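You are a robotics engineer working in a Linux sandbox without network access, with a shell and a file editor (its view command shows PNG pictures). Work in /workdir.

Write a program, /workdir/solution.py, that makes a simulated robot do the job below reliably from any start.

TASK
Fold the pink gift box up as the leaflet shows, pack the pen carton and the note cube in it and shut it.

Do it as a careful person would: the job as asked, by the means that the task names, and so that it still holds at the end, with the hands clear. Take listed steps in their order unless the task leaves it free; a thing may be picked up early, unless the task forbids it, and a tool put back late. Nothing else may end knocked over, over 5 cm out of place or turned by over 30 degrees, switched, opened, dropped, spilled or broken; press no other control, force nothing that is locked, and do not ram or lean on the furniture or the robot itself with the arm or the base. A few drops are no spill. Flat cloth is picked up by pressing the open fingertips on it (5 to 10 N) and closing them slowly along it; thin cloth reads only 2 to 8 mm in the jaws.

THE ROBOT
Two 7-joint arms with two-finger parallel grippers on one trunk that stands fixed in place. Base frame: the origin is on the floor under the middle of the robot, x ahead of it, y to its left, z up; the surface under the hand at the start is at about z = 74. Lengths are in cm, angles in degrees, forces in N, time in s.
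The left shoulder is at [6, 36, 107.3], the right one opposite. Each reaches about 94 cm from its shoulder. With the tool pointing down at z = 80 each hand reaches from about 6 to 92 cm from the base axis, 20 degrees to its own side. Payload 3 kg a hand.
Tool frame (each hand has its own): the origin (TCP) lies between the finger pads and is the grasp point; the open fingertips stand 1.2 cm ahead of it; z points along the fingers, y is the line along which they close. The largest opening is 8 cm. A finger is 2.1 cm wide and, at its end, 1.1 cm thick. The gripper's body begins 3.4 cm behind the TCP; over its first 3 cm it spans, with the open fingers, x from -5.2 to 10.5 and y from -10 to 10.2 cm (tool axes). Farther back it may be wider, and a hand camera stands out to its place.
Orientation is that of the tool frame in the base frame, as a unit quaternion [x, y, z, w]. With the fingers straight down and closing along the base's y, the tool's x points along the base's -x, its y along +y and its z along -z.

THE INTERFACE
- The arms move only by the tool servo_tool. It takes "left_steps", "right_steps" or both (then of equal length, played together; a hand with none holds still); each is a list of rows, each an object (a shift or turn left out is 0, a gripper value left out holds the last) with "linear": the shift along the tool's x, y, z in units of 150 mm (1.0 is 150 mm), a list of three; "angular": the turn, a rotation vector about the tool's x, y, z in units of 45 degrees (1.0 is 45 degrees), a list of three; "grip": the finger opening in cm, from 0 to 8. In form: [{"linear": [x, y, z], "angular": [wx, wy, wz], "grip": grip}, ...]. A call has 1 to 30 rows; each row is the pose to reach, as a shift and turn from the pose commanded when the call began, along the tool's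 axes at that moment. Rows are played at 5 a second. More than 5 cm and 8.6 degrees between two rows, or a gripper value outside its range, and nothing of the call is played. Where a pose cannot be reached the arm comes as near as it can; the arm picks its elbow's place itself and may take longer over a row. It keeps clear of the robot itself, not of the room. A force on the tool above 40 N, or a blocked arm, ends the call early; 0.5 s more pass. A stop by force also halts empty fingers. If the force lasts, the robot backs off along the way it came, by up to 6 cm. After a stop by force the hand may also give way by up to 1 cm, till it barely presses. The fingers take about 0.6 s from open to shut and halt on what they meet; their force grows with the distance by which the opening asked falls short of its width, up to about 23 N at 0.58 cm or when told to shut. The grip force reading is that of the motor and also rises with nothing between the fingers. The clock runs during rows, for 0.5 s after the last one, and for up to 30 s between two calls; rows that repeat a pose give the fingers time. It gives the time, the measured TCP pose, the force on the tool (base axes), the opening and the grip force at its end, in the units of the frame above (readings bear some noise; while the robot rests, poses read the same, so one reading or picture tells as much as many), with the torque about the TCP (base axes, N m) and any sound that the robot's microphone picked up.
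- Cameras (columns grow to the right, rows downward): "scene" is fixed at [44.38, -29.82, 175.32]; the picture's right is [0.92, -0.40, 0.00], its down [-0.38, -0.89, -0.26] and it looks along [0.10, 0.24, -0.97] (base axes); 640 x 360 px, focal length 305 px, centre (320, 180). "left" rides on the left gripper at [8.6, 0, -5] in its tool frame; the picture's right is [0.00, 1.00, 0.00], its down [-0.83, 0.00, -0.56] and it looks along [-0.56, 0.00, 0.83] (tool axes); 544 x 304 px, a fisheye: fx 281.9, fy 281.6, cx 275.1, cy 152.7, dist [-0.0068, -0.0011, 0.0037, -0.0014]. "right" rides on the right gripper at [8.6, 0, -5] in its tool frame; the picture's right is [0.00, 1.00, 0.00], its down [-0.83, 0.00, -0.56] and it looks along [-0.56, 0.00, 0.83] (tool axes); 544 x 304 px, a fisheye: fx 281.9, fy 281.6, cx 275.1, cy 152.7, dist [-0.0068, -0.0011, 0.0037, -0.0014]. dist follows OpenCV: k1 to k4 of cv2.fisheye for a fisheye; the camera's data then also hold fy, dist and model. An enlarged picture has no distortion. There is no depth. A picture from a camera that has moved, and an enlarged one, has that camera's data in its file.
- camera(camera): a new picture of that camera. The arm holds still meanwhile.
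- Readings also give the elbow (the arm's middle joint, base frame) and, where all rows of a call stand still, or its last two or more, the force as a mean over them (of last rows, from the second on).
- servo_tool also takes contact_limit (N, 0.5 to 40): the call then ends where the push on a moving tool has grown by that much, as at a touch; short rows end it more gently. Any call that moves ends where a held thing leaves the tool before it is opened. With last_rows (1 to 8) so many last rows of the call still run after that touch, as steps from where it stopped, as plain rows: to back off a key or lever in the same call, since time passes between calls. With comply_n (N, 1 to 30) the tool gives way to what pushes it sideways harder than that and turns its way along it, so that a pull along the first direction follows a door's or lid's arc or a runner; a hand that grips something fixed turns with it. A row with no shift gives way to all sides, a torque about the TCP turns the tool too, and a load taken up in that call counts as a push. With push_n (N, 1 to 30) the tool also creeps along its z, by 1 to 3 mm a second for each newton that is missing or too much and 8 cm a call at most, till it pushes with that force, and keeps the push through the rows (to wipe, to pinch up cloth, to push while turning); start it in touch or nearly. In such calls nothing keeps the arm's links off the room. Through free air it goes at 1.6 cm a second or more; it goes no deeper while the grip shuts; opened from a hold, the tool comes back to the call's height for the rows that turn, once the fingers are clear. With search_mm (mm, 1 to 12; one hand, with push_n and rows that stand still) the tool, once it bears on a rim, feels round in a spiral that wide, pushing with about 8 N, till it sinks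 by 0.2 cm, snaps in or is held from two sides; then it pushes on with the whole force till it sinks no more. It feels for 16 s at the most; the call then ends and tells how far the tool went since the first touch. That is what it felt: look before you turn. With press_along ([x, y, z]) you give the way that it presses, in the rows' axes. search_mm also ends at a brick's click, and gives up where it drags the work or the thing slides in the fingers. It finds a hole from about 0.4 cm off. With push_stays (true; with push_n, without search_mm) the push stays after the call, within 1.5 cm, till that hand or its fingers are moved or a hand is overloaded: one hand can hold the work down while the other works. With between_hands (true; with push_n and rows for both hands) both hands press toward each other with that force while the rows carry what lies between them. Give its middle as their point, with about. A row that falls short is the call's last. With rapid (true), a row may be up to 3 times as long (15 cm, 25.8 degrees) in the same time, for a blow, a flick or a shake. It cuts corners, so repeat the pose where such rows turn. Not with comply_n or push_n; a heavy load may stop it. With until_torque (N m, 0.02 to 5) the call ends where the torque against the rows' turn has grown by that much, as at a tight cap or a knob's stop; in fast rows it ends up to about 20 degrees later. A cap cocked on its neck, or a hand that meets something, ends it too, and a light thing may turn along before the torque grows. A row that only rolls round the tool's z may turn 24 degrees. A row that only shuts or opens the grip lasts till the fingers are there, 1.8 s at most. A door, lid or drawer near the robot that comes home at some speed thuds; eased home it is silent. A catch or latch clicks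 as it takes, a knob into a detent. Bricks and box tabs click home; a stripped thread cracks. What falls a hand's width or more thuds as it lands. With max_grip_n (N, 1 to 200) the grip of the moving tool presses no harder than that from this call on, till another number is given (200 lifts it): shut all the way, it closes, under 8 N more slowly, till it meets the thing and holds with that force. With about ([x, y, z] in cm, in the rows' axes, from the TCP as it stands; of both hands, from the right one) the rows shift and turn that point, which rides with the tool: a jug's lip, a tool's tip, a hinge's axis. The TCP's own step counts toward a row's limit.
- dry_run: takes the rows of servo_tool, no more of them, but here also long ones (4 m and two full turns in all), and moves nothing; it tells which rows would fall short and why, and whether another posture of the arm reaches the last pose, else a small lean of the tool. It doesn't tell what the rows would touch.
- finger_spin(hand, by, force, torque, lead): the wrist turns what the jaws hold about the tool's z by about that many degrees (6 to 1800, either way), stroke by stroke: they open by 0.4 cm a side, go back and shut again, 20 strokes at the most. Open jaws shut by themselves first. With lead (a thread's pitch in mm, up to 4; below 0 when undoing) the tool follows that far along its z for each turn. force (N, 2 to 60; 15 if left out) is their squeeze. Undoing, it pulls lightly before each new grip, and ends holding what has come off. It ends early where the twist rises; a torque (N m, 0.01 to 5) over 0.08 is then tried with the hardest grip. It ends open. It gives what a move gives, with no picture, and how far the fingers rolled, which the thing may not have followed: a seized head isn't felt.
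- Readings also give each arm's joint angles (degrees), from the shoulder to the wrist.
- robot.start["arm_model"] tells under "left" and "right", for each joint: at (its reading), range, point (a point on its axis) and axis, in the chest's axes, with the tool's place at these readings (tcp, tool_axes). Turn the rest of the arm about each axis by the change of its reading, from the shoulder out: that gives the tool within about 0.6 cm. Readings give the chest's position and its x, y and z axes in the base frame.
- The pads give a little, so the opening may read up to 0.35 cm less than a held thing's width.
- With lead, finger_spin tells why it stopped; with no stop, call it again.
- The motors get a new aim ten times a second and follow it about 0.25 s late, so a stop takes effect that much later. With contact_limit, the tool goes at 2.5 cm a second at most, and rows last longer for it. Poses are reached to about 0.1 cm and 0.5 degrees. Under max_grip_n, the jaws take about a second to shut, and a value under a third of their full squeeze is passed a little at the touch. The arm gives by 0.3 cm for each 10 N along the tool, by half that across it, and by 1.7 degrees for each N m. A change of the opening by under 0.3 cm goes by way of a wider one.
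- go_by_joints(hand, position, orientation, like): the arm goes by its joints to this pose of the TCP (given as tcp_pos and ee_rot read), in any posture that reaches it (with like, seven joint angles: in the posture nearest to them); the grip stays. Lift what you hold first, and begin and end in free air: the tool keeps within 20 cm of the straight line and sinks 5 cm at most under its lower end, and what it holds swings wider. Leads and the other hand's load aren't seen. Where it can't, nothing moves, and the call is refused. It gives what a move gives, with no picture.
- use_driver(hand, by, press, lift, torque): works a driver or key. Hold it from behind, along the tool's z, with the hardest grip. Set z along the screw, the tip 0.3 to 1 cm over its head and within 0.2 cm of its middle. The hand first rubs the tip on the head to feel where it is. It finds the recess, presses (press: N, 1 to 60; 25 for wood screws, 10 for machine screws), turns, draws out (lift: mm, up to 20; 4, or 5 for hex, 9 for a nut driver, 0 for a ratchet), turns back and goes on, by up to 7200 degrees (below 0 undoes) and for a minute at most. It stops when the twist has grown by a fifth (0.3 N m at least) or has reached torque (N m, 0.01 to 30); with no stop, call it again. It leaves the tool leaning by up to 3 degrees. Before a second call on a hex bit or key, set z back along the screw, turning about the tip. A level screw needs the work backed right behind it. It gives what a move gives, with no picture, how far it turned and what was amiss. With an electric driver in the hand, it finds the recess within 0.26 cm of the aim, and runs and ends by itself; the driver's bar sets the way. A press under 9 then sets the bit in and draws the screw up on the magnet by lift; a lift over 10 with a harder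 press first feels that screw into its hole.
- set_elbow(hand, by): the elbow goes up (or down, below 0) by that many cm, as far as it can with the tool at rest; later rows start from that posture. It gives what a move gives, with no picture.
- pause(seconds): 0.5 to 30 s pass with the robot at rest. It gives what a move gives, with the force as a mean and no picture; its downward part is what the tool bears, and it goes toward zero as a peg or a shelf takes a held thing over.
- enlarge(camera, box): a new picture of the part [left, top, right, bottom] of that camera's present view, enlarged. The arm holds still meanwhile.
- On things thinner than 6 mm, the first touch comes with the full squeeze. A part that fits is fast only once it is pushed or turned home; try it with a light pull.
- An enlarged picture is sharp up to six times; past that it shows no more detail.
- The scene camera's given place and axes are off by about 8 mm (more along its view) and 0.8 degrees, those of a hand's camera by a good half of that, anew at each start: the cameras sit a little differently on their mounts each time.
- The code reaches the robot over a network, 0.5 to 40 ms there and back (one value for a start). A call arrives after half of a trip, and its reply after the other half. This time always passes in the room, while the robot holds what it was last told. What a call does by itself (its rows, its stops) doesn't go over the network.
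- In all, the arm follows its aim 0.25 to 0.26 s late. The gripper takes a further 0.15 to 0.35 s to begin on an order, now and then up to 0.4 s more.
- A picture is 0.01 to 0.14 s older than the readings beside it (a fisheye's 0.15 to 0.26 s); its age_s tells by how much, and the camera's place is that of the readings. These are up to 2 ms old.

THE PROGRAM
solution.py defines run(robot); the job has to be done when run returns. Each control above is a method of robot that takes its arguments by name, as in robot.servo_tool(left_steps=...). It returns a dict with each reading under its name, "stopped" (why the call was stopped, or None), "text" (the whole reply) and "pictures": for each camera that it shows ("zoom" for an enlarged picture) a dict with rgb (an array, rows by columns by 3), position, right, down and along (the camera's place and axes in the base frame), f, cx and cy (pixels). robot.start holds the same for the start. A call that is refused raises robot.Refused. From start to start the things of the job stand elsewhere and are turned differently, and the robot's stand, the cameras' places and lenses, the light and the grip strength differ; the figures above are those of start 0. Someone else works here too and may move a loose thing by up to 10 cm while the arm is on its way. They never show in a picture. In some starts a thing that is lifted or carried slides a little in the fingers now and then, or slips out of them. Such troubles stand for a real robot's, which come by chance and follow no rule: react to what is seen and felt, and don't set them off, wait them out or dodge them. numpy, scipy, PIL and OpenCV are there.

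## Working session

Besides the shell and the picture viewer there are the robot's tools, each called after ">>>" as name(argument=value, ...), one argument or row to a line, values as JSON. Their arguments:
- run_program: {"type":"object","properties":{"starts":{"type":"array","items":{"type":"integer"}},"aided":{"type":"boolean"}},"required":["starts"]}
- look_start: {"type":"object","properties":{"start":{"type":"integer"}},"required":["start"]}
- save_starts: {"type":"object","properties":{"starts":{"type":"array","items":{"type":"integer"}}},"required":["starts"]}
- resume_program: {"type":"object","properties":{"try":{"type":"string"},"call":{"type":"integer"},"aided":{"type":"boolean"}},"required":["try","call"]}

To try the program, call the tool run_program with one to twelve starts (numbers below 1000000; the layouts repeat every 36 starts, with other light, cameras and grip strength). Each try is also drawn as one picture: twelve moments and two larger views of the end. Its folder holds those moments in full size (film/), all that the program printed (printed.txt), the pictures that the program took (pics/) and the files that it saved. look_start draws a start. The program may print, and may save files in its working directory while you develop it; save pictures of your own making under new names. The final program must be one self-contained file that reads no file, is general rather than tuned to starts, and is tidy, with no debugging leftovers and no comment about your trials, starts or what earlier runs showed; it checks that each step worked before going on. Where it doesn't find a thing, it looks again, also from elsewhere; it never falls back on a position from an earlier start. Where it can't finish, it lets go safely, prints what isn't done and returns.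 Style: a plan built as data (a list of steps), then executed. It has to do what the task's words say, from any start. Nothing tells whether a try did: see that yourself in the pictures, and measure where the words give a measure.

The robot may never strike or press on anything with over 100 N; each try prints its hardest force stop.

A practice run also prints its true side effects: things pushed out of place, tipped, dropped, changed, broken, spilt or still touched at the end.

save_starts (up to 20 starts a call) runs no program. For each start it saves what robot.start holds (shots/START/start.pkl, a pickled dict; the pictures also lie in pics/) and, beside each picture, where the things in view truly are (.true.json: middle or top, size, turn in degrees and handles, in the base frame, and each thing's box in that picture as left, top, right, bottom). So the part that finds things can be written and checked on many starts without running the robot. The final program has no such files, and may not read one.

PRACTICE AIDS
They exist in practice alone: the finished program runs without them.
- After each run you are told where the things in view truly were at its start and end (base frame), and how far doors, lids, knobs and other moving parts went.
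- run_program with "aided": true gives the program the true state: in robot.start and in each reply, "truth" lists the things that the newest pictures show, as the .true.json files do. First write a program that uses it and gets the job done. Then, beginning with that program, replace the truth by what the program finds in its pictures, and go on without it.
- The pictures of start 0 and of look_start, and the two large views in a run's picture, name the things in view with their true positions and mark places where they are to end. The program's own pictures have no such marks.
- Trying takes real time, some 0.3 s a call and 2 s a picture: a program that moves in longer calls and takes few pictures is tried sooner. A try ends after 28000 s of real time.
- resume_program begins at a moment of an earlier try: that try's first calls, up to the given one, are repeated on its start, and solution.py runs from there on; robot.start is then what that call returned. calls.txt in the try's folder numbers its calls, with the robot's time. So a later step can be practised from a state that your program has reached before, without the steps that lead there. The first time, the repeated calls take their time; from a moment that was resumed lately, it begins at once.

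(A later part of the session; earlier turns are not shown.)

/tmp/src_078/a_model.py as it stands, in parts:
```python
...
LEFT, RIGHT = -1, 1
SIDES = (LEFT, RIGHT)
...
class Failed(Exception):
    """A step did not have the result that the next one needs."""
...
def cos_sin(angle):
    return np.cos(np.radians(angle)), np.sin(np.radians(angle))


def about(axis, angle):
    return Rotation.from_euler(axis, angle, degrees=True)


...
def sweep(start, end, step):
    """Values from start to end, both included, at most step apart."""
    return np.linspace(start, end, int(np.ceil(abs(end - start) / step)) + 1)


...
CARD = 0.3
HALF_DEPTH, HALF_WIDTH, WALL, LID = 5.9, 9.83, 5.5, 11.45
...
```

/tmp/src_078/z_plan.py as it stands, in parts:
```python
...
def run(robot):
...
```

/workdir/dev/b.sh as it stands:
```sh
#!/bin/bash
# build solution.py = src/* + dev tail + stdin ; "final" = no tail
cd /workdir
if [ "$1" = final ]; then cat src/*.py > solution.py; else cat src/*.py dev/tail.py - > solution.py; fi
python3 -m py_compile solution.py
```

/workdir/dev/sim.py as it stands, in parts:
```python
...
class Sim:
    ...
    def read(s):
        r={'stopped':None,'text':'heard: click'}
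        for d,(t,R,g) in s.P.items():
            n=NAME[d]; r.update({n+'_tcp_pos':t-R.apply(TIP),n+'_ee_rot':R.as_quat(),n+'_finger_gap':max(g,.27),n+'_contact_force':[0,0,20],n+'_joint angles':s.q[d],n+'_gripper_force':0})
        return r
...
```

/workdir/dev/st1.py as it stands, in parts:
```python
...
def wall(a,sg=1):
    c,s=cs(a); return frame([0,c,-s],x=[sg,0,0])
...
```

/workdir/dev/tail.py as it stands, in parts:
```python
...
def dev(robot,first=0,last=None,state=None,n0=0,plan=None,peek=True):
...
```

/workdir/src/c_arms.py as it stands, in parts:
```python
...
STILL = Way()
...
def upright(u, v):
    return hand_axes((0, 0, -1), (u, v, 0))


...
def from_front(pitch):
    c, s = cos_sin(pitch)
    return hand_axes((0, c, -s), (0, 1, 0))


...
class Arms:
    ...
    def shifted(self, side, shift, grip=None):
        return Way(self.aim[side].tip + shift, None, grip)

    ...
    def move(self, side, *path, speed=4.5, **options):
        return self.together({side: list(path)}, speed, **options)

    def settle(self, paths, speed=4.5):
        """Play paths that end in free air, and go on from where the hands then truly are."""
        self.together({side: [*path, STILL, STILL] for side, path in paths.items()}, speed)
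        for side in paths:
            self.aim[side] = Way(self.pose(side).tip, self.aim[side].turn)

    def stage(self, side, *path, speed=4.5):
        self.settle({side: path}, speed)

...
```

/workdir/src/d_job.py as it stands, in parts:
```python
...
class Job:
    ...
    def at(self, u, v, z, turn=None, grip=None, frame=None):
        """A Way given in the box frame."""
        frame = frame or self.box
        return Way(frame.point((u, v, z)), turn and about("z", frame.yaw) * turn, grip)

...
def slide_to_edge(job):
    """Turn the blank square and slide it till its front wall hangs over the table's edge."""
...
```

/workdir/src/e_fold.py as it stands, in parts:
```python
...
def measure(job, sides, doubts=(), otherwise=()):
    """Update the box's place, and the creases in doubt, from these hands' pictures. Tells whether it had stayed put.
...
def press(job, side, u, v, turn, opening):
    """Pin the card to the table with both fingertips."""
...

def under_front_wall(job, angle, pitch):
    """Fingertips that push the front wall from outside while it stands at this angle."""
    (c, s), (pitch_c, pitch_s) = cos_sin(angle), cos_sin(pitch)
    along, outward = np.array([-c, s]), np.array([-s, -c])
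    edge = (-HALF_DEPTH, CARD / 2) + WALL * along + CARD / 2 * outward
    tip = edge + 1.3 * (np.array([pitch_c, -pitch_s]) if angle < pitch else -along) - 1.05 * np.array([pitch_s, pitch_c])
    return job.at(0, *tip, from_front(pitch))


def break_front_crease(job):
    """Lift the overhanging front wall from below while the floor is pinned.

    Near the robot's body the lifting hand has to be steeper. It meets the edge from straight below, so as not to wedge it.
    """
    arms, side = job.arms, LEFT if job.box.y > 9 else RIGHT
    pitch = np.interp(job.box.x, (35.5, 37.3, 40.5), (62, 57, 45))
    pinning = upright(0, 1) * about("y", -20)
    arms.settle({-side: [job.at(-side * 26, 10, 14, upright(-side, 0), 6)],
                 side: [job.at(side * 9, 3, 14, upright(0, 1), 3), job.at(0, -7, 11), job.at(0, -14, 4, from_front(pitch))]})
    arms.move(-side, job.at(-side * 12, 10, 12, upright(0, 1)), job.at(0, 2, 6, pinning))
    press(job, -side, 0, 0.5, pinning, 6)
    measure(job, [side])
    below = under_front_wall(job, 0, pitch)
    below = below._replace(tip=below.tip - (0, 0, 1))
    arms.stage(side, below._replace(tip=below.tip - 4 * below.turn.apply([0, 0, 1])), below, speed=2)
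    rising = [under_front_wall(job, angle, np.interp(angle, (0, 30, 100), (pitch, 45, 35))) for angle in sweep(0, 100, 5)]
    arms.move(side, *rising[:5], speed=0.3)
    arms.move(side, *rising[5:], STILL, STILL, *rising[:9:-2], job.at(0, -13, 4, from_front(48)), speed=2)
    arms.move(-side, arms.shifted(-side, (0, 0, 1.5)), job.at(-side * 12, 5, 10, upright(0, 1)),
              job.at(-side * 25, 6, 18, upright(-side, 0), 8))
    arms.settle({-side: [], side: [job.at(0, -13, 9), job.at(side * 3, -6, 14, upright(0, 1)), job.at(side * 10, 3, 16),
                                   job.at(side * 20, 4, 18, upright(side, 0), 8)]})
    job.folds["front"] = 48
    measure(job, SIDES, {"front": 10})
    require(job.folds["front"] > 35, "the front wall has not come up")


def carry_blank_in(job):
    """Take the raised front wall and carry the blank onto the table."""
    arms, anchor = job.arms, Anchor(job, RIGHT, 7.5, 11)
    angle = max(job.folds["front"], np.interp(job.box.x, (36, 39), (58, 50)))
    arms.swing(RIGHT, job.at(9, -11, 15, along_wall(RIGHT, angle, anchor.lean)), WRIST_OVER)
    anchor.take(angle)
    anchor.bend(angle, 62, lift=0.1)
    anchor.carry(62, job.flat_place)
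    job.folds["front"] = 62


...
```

>>> run_program(
  starts=[2,18,30],
  aided=true,
)

```text
start 2: the program ran to its end; ended at 722 s after 336 calls; force stops 0; side effects: none; picture: runs/079_start2/film.png
truly, at the start (base frame, cm): pink gift box middle [60.8, -9.7, 74.1], turned -23.0 degrees; pen carton middle [59.5, 21.8, 74.8], turned 34.0 degrees; pink gift box inside top [60.9, -9.4, 74.3], turned -23.0 degrees; note cube middle [47.5, -47.9, 75.2], turned 109.0 degrees; pink gift box front wall middle [57.5, -17.7, 74.1], turned to 0.0 degrees (shut 90.0, open 0.0); pink gift box left lid wing middle [57.5, 10.4, 74.1], turned to 0.0 degrees (shut 90.0, open 0.0); pink gift box right front ear middle [68.7, -22.2, 74.1], turned to -0.0 degrees (shut 90.0, open 0.0); pink gift box left back ear middle [52.9, 2.8, 74.1], turned to 0.0 degrees (shut 90.0, open 0.0); pink gift box lid middle [67.4, 6.1, 74.1], turned to -0.0 degrees (shut 90.0, open 0.0); pink gift box tuck flap middle [70.5, 13.6, 74.1], turned to -0.0 degrees (shut 90.0, open 0.0); pink gift box back wall middle [64.1, -1.7, 74.1], turned to -0.0 degrees (shut 90.0, open 0.0); pink gift box left front ear middle [46.3, -12.9, 74.1], turned to -0.0 degrees (shut 90.0, open 0.0); pink gift box left outer wall middle [49.1, -4.9, 74.1], turned to -0.0 degrees (shut 90.0, open 0.0); header sign middle [58.5, -62.5, 78.8], turned 0.0 degrees; pink gift box left wall top middle [46.3, -3.7, 74.1], turned to 0.0 degrees (shut 90.0, open 0.0); pink gift box left inner wall middle [43.5, -2.5, 74.1], turned to 0.0 degrees (shut 90.0, open 0.0)
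truly, at the end (base frame, cm): pink gift box left wall top middle [53.9, 9.7, 79.7], turned to 81.2 degrees (shut 90.0, open 0.0); pink gift box right wall top middle [54.1, -9.3, 79.7], turned to 81.3 degrees (shut 90.0, open 0.0); pink gift box left outer wall middle [53.9, 10.1, 76.9], turned to 89.6 degrees (shut 90.0, open 0.0); pink gift box right outer wall middle [54.1, -9.6, 76.9], turned to 89.6 degrees (shut 90.0, open 0.0); pink gift box left inner wall middle [53.9, 9.3, 77.1], turned to 98.0 degrees (shut 90.0, open 0.0); pink gift box right inner wall middle [54.1, -8.9, 77.1], turned to 97.9 degrees (shut 90.0, open 0.0); pink gift box right lid wing middle [54.0, -8.3, 77.4], turned to 95.3 degrees (shut 90.0, open 0.0); pink gift box lid middle [54.0, 0.2, 79.4], turned to 90.9 degrees (shut 90.0, open 0.0); pink gift box front wall middle [48.0, 0.1, 76.9], turned to 89.0 degrees (shut 90.0, open 0.0); pink gift box tuck flap middle [48.3, 0.1, 76.8], turned to 88.6 degrees (shut 90.0, open 0.0); pink gift box back wall middle [59.8, 0.3, 76.9], turned to 91.4 degrees (shut 90.0, open 0.0); hook ticket middle [70.6, 50.0, 77.0], turned -90.0 degrees; crayon box middle [59.1, 58.5, 79.7], turned -84.0 degrees; hook ticket middle [74.2, 50.0, 77.0], turned -90.0 degrees; ticket holder middle [74.1, 50.0, 74.9], turned -90.0 degrees; header sign middle [58.5, -62.5, 78.8], turned 0.0 degrees
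truly, parts that move: pink gift box front wall turns from 90 (shut) to 0 (open) degrees: 0 at the start, 0 to 140.2 on the way, 89 at the end; pink gift box left lid wing turns from 90 (shut) to 0 (open) degrees: 0 at the start, -0.3 to 172 on the way, 95 at the end; pink gift box right front ear turns from 90 (shut) to 0 (open) degrees: -0 at the start, -8.2 to 137.8 on the way, 89.5 at the end; pink gift box left back ear turns from 90 (shut) to 0 (open) degrees: 0 at the start, -1.1 to 109.7 on the way, 89.5 at the end; pink gift box lid turns from 90 (shut) to 0 (open) degrees: -0 at the start, -70.9 to 90.9 on the way, 90.9 at the end; pink gift box tuck flap turns from 90 (shut) to 0 (open) degrees: -0 at the start, -0 to 109.1 on the way, 88.6 at the end; pink gift box back wall turns from 90 (shut) to 0 (open) degrees: -0 at the start, -0 to 137.9 on the way, 91.4 at the end; pink gift box left front ear turns from 90 (shut) to 0 (open) degrees: -0 at the start, -8.2 to 121.3 on the way, 89.5 at the end

start 18: the program ran to its end; ended at 723 s after 353 calls; force stops 0; side effects: none; picture: runs/079_start18/film.png
truly, at the start (base frame, cm): pink gift box middle [57.4, 25.2, 74.1], turned -55.0 degrees; pen carton middle [60.7, 53.0, 74.8], turned -96.0 degrees; pink gift box inside top [57.7, 25.4, 74.3], turned -55.0 degrees; note cube middle [49.6, -3.5, 75.2], turned -78.0 degrees; pink gift box left inner wall middle [46.5, 40.5, 74.1], turned to 0.0 degrees (shut 90.0, open 0.0); pink gift box right front ear middle [57.4, 10.4, 74.1], turned to -0.0 degrees (shut 90.0, open 0.0); pink gift box left wall top middle [48.3, 38.0, 74.1], turned to 0.0 degrees (shut 90.0, open 0.0); pink gift box left back ear middle [57.3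, 40.0, 74.1], turned to 0.0 degrees (shut 90.0, open 0.0); pink gift box left outer wall middle [50.1, 35.5, 74.1], turned to -0.0 degrees (shut 90.0, open 0.0); pink gift box right inner wall middle [68.2, 10.0, 74.1], turned to 0.0 degrees (shut 90.0, open 0.0); pink gift box right wall top middle [66.5, 12.4, 74.1], turned to 0.0 degrees (shut 90.0, open 0.0); pink gift box left lid wing middle [65.2, 44.0, 74.1], turned to 0.0 degrees (shut 90.0, open 0.0); pink gift box right outer wall middle [64.7, 15.0, 74.1], turned to -0.0 degrees (shut 90.0, open 0.0); pink gift box left front ear middle [43.4, 30.1, 74.1], turned to -0.0 degrees (shut 90.0, open 0.0); pink gift box front wall middle [50.3, 20.2, 74.1], turned to 0.0 degrees (shut 90.0, open 0.0); pink gift box back wall middle [64.4, 30.2, 74.1], turned to -0.0 degrees (shut 90.0, open 0.0)
truly, at the end (base frame, cm): pink gift box left wall top middle [53.5, 20.3, 79.7], turned to 80.9 degrees (shut 90.0, open 0.0); pink gift box right wall top middle [53.6, 1.3, 79.7], turned to 81.0 degrees (shut 90.0, open 0.0); pink gift box left outer wall middle [53.5, 20.6, 76.9], turned to 89.6 degrees (shut 90.0, open 0.0); pink gift box left inner wall middle [53.5, 19.9, 77.1], turned to 98.3 degrees (shut 90.0, open 0.0); pink gift box right outer wall middle [53.6, 0.9, 76.9], turned to 89.6 degrees (shut 90.0, open 0.0); pink gift box right inner wall middle [53.6, 1.6, 77.1], turned to 98.2 degrees (shut 90.0, open 0.0); pink gift box right lid wing middle [53.5, 2.2, 77.4], turned to 94.3 degrees (shut 90.0, open 0.0); pink gift box lid middle [53.6, 10.8, 79.4], turned to 90.9 degrees (shut 90.0, open 0.0); header sign middle [58.5, -42.5, 78.8], turned 0.0 degrees; pink gift box front wall middle [47.6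, 10.8, 76.9], turned to 89.0 degrees (shut 90.0, open 0.0); pink gift box back wall middle [59.4, 10.8, 76.9], turned to 91.4 degrees (shut 90.0, open 0.0); sign holder middle [58.5, -42.5, 75.0], turned -90.0 degrees; square bagged notepad middle [56.5, -54.0, 79.6], turned -90.0 degrees; small bagged notepad middle [48.5, -54.0, 78.4], turned -90.0 degrees; small bagged notepad middle [52.5, -54.0, 78.4], turned -90.0 degrees; hook ticket middle [70.6, 70.0, 77.0], turned -90.0 degrees
truly, parts that move: pink gift box left inner wall turns from 90 (shut) to 0 (open) degrees: 0 at the start, 0 to 109.2 on the way, 98.3 at the end; pink gift box right front ear turns from 90 (shut) to 0 (open) degrees: -0 at the start, -9.1 to 136.7 on the way, 89.5 at the end; pink gift box left wall top turns from 90 (shut) to 0 (open) degrees: 0 at the start, 0 to 98.8 on the way, 80.9 at the end; pink gift box left back ear turns from 90 (shut) to 0 (open) degrees: 0 at the start, -1.1 to 107.7 on the way, 89.5 at the end; pink gift box left outer wall turns from 90 (shut) to 0 (open) degrees: -0 at the start, -0 to 90.1 on the way, 89.6 at the end; pink gift box right inner wall turns from 90 (shut) to 0 (open) degrees: 0 at the start, 0 to 104.2 on the way, 98.2 at the end; pink gift box right wall top turns from 90 (shut) to 0 (open) degrees: 0 at the start, -0.3 to 99.3 on the way, 81 at the end; pink gift box left lid wing turns from 90 (shut) to 0 (open) degrees: 0 at the start, 0 to 172 on the way, 93.3 at the end

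start 30: the program ran to its end; ended at 104 s after 65 calls; force stops 1, the hardest at 40 N; side effects: desk set is still touched; desk set front is still touched; picture: runs/079_start30/film.png
truly, at the start (base frame, cm): pink gift box middle [39.9, 9.7, 74.1], turned -99.0 degrees; pen carton middle [51.0, 39.9, 74.8], turned 87.0 degrees; pink gift box inside top [40.3, 9.6, 74.3], turned -99.0 degrees; note cube middle [50.2, -28.3, 75.2], turned -79.0 degrees; pink gift box left inner wall middle [42.7, 28.2, 74.1], turned to 0.0 degrees (shut 90.0, open 0.0); pink gift box left wall top middle [42.2, 25.2, 74.1], turned to 0.0 degrees (shut 90.0, open 0.0); pink gift box right lid wing middle [55.4, -3.5, 74.1], turned to 0.0 degrees (shut 90.0, open 0.0); pink gift box left back ear middle [50.1, 20.4, 74.1], turned to 0.0 degrees (shut 90.0, open 0.0); pink gift box left outer wall middle [41.8, 22.2, 74.1], turned to -0.0 degrees (shut 90.0, open 0.0); pink gift box right back ear middle [46.5, -3.5, 74.1], turned to 0.0 degrees (shut 90.0, open 0.0); pink gift box left lid wing middle [58.6, 17.7, 74.1], turned to 0.0 degrees (shut 90.0, open 0.0); pink gift box left front ear middle [33.3, 22.9, 74.1], turned to -0.0 degrees (shut 90.0, open 0.0); pink gift box right inner wall middle [37.1, -8.8, 74.1], turned to 0.0 degrees (shut 90.0, open 0.0); pink gift box right wall top middle [37.6, -5.8, 74.1], turned to 0.0 degrees (shut 90.0, open 0.0); pink gift box right outer wall middle [38.0, -2.8, 74.1], turned to -0.0 degrees (shut 90.0, open 0.0); pink gift box lid middle [56.9, 7.1, 74.1], turned to -0.0 degrees (shut 90.0, open 0.0)
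truly, at the end (base frame, cm): pink gift box middle [37.8, 7.1, 74.4], turned -90.0 degrees; pen carton middle [50.4, 44.6, 74.8], turned 0.0 degrees; pink gift box inside top [38.2, 7.1, 74.5], turned -90.0 degrees; note cube middle [50.3, -33.0, 75.2], turned -90.0 degrees; pink gift box front wall middle [29.3, 7.1, 75.5], turned to 14.4 degrees (shut 90.0, open 0.0); pink gift box back wall middle [46.5, 7.2, 74.1], turned to 2.5 degrees (shut 90.0, open 0.0); pink gift box left front ear middle [29.4, 19.2, 75.4], turned to 0.0 degrees (shut 90.0, open 0.0); pink gift box right outer wall middle [37.8, -5.5, 74.4], turned to 0.2 degrees (shut 90.0, open 0.0); pink gift box right front ear middle [29.4, -5.0, 75.4], turned to 0.0 degrees (shut 90.0, open 0.0); pink gift box left outer wall middle [37.8, 19.7, 74.4], turned to 0.1 degrees (shut 90.0, open 0.0); pink gift box right back ear middle [46.4, -4.9, 74.2], turned to 0.1 degrees (shut 90.0, open 0.0); pink gift box left back ear middle [46.3, 19.2, 74.2], turned to 0.1 degrees (shut 90.0, open 0.0); pink gift box right wall top middle [37.9, -8.6, 74.4], turned to -0.0 degrees (shut 90.0, open 0.0); pink gift box left wall top middle [37.8, 22.8, 74.4], turned to -0.0 degrees (shut 90.0, open 0.0); pink gift box lid middle [54.9, 7.2, 74.2], turned to 0.1 degrees (shut 90.0, open 0.0); pink gift box right inner wall middle [37.9, -11.6, 74.4], turned to 0.0 degrees (shut 90.0, open 0.0)
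truly, parts that move: pink gift box left inner wall turns from 90 (shut) to 0 (open) degrees: 0 at the start, 0 to 0.1 on the way, 0.1 at the end; pink gift box left wall top turns from 90 (shut) to 0 (open) degrees: 0 at the start, -0.1 to 0 on the way, -0 at the end; pink gift box right lid wing turns from 90 (shut) to 0 (open) degrees: 0 at the start, 0 to 0.1 on the way, 0.1 at the end; pink gift box left back ear turns from 90 (shut) to 0 (open) degrees: 0 at the start, 0 to 0.1 on the way, 0.1 at the end; pink gift box left outer wall turns from 90 (shut) to 0 (open) degrees: -0 at the start, -0 to 0.1 on the way, 0.1 at the end; pink gift box right back ear turns from 90 (shut) to 0 (open) degrees: 0 at the start, 0 to 0.1 on the way, 0.1 at the end; pink gift box left lid wing turns from 90 (shut) to 0 (open) degrees: 0 at the start, 0 to 0 on the way, 0 at the end; pink gift box left front ear turns from 90 (shut) to 0 (open) degrees: -0 at the start, -0 to -0 on the way, 0 at the end
FAILED lift the front wall the hand was blocked
```

```bash
cd /workdir; dev/s.sh 3; python3 dev/cap.py runs/079_start2 runs/079_start18; for d in 079_start2 079_start18; do sed -n '/^== 31/,$p' runs/$d/log.txt | sed -n '5,22p' | cut -c1-165; done
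```

```text
runs/079_start18
== 0 look over the table after call 0 t=0 box(57.4, 25.2, -55.0, 0) 
   places [[48.2, 10.5], [47.0, 10.5], [55.0, 10.5]]
== 4 lift the front wall after call 75 t=111.8 box(48.1, 21.5, -88.0, 0) lbe=1
   ['llw=93', 'rlw=94']
30     fit_item [57.5 10.9 -89.7] err [0 0.1 0.3] share 0.38
== END 353 722.7 box(53.6, 10.8, -90.0, 0) lbe=90 lfe=90 liw=98 llw=93 low=90 lwt=81 rbe=90 rfe=90 riw=98 rlw=94 row=90 rwt=81
runs/079_start2
== 0 look over the table after call 0 t=0 box(60.8, -9.7, -23.0, 0) 
   places [[47.6, 0.0], [47.0, 0.0], [55.0, 0.0]]
== 4 lift the front wall after call 54 t=92.7 box(47.6, 1.0, -90.0, 0) 
   ['llw=95', 'rlw=95']
== END 336 721.6 box(54.0, 0.2, -89.0, 0) lbe=90 lfe=90 liw=98 llw=95 low=90 lwt=81 l=91 rbe=90 rfe=90 riw=98 rlw=95 row=90 rwt=81
runs/079_start30
== 0 look over the table after call 0 t=0 box(39.9, 9.7, -99.0, 0) 
   places [[37.4, 6.0], [41.5, 6.0], [48.5, 6.0]]
== 4 lift the front wall after call 57 t=85.7 box(37.4, 7.2, -90.0, 0) 
  #58 l(-26.0,9.7,13.9) g6.04 r(-0.1,-14.1,4.2) g3.04 
  #59 l(-0.1,1.8,6.0) g6.04 
  #60 l(-0.1,0.5,1.7) g6.04 
  #61 l(-0.0,0.4,0.60) F[-5 -7 23] g6.04 
    fit_box [37.3 7.2 -89.7] err [-0.1 0 0.3] share 0.81 {}
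  #63 [lF[-4 -6 22]] r(0.1,-11.4,-2.6) g3.04 
  #64 [lF[-3 -2 21]] r(-0.0,-11.2,0.16) F[1 -3 -3] g3.02 fw=15
! #65 [lF[0 1 5]] r(-0.0,-10.9,0.8) g3.0 J[ 73  29   1 135 -89  42 -23] stopped in row 3 (left hand): the force on the tool passed its limit at 40 N (the readings are from after the stop); the commanded pose is now the mea box(37.8, 7.1, -90.0, 3) bw=2
FAILED 4 lift the front wall Blocked('the hand was blocked') 

runs/079_start2 gaps 19:1.9(hand/hand#199) 22:3.3(black/hand#215) 31:3.2(black/cam#326)
   limits 
runs/079_start18 gaps 19:2.4(hand/hand#213) 21:3.9(hand/hand#228) 22:2.0(hand/hand#229) 31:3.7(black/cam#343)
   limits 4l:J4=6#76 30r:J4=7#317
  #322 l(0.0,2.1,9.0) F[0 0 4] g0.03 bw=89 l=55 tf=48
  #323 r(0.0,-12.1,13.0) g4.01 
    fit_box [54.7 0.1 -89.1] err [0 0 -0.1] share 0.84 {'lid': 55, 'flap': 50}
  #325 [lF[-1 6 6]] r(0.0,-4.8,9.3) F[1 -6 -1] g4.01 l=52 tf=107
  #326 l(0.0,1.1,7.6) F[0 7 6] g0.03 r(-0.0,-5.9,6.6) F[-1 -6 -2] g4.01 bw=91 l=68 tf=109
  #327 [lF[1 2 4]] r(-0.0,-9.1,3.9) g4.01 box(54.4, 0.1, -89.0, 0) l=70 tf=101
  #328 l(-0.1,-0.0,5.9) F[-1 4 13] g0.03 box(54.0, 0.2, -89.0, 0) l=91 tf=89
  #329 r(-0.0,-7.5,4.0) g4.01 TOUCH 
  #330 l(0.0,4.1,22.5) g0.03 r(0.1,-15.0,11.0) g4.01 
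  #331 r(24.1,-11.9,20.0) g4.01 
    press_lid_home True
  #332 l(0.0,7.1,22.5) g8.01 
  #335 l(-16.0,4.0,27.0) g8.01 
    lid_stands_open False
  #336 l(-27.0,-5.0,24.0) g8.01 r(27.0,-4.9,24.0) g8.03 
== END 336 721.6 box(54.0, 0.2, -89.0, 0) lbe=90 lfe=90 liw=98 llw=95 low=90 lwt=81 l=91 rbe=90 rfe=90 riw=98 rlw=95 row=90 rwt=81
  #339 l(-0.0,2.2,8.9) F[1 3 5] g0.01 bw=90 l=54 tf=46
  #340 r(0.1,-12.0,13.0) g4.02 l=56
    fit_box [54.3 10.6 -89.8] err [-0.1 -0.1 0.2] share 0.89 {'lid': 56, 'flap': 47}
  #342 [lF[0 5 5]] r(-0.1,-4.8,9.2) F[1 -6 -1] g4.02 l=53 tf=105
  #343 l(-0.1,1.0,7.6) F[0 9 7] g0.01 r(-0.1,-5.9,6.6) F[-1 -5 -3] g4.0 box(54.2, 10.8, -89.0, 0) l=68 tf=111
  #344 r(0.1,-8.9,4.0) g4.0 box(54.0, 10.8, -90.0, 0) l=72 tf=101
  #345 l(-0.1,-0.1,5.9) F[-2 5 12] g0.01 box(53.6, 10.8, -90.0, 0) l=91 tf=89
  #346 r(0.1,-7.5,4.0) g4.01 TOUCH 
  #347 l(-0.3,3.9,22.7) g0.01 r(-0.0,-15.0,11.0) g4.01 
  #348 r(24.0,-11.9,20.0) g4.01 
    press_lid_home True
  #349 l(-0.1,7.0,22.6) g8.02 
  #352 l(-16.2,3.8,26.8) g8.02 
    lid_stands_open False
  #353 l(-27.1,-5.0,23.6) g8.02 r(27.0,-5.1,24.0) g7.99 
== END 353 722.7 box(53.6, 10.8, -90.0, 0) lbe=90 lfe=90 liw=98 llw=93 low=90 lwt=81 rbe=90 rfe=90 riw=98 rlw=94 row=90 rwt=81
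```

```bash
cd /workdir; python3 - <<'P'
s=open('src/e_fold.py').read(); a=s.index('def under_front_wall'); b=s.index('def carry_blank_in')
s=s[:a]+'''def under_front_wall(job, angle, pitch):
    """Fingertips that push the front wall from outside while it stands at this angle.

    They draw back a little as the wall rises, so that its edge slides down them and cannot wedge.
    """
    (c, s), (pitch_c, pitch_s) = cos_sin(angle), cos_sin(pitch)
    along, outward, depth = np.array([-c, s]), np.array([-s, -c]), np.interp(angle, (0, 35, 50), (1.75, 1.15, 1.3))
    edge = (-HALF_DEPTH, CARD / 2) + WALL * along + CARD / 2 * outward
    tip = edge + depth * (np.array([pitch_c, -pitch_s]) if angle < pitch else -along) - 1.05 * np.array([pitch_s, pitch_c])
    return job.at(0, *tip, from_front(pitch))


def swing_front_wall_up(job, side, pitch):
    arms, below = job.arms, under_front_wall(job, 0, pitch)
    below = below._replace(tip=below.tip - (0, 0, 0.8))
    arms.stage(side, below._replace(tip=below.tip - 4 * below.turn.apply([0, 0, 1])), below, speed=2)
    rising = [under_front_wall(job, angle, np.interp(angle, (0, 30, 100), (pitch, 45, 35))) for angle in sweep(0, 100, 5)]
    if arms.move(side, *rising[:9], speed=0.3, contact_limit=13):
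        arms.move(side, *rising[9:], STILL, STILL, *rising[:9:-2], speed=2)
    arms.move(side, job.at(0, -13, 4, from_front(48)), speed=2)


def lift_front_wall(job):
    """Pin the floor and lift the overhanging front wall. Near the robot's body the lifting hand has to be steeper."""
    arms, side = job.arms, LEFT if job.box.y > 9 else RIGHT
    pitch = np.interp(job.box.x, (35.5, 37.3, 40.5), (62, 57, 45))
    pinning = upright(0, 1) * about("y", -20)
    arms.settle({-side: [job.at(-side * 26, 10, 14, upright(-side, 0), 6)],
                 side: [job.at(side * 9, 3, 14, upright(0, 1), 3), job.at(0, -7, 11), job.at(0, -14, 4, from_front(pitch))]})
    arms.move(-side, job.at(-side * 12, 10, 12, upright(0, 1)), job.at(0, 2, 6, pinning))
    with suppress(Blocked):
        press(job, -side, 0, 0.5, pinning, 6)
        if measure(job, [side]):
            swing_front_wall_up(job, side, pitch)
    arms.move(-side, arms.shifted(-side, (0, 0, 1.5)), job.at(-side * 12, 5, 10, upright(0, 1)),
              job.at(-side * 25, 6, 18, upright(-side, 0), 8))
    arms.settle({side: [arms.shifted(side, (-1, 0, 6)), job.at(side * 3, -6, 14, upright(0, 1)), job.at(side * 10, 3, 16),
                        job.at(side * 20, 4, 18, upright(side, 0), 8)], -side: []})


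def break_front_crease(job):
    for _ in range(3):
        lift_front_wall(job)
        job.folds["front"] = 48
        measure(job, SIDES, {"front": 10}, [{"front": 5}, {"front": 25}])
        if job.folds["front"] > 37:
            return
        slide_to_edge(job)
    raise Failed("the front wall does not come up")


'''+s[b:]
open('src/e_fold.py','w').write(s)
P
python3 - <<'P'
import subprocess
subprocess.run(['/workdir/dev/b.sh'],input="def run(robot): dev(robot,0,6,peek=False)\n",text=True)
P
```

```text
(no output)
```

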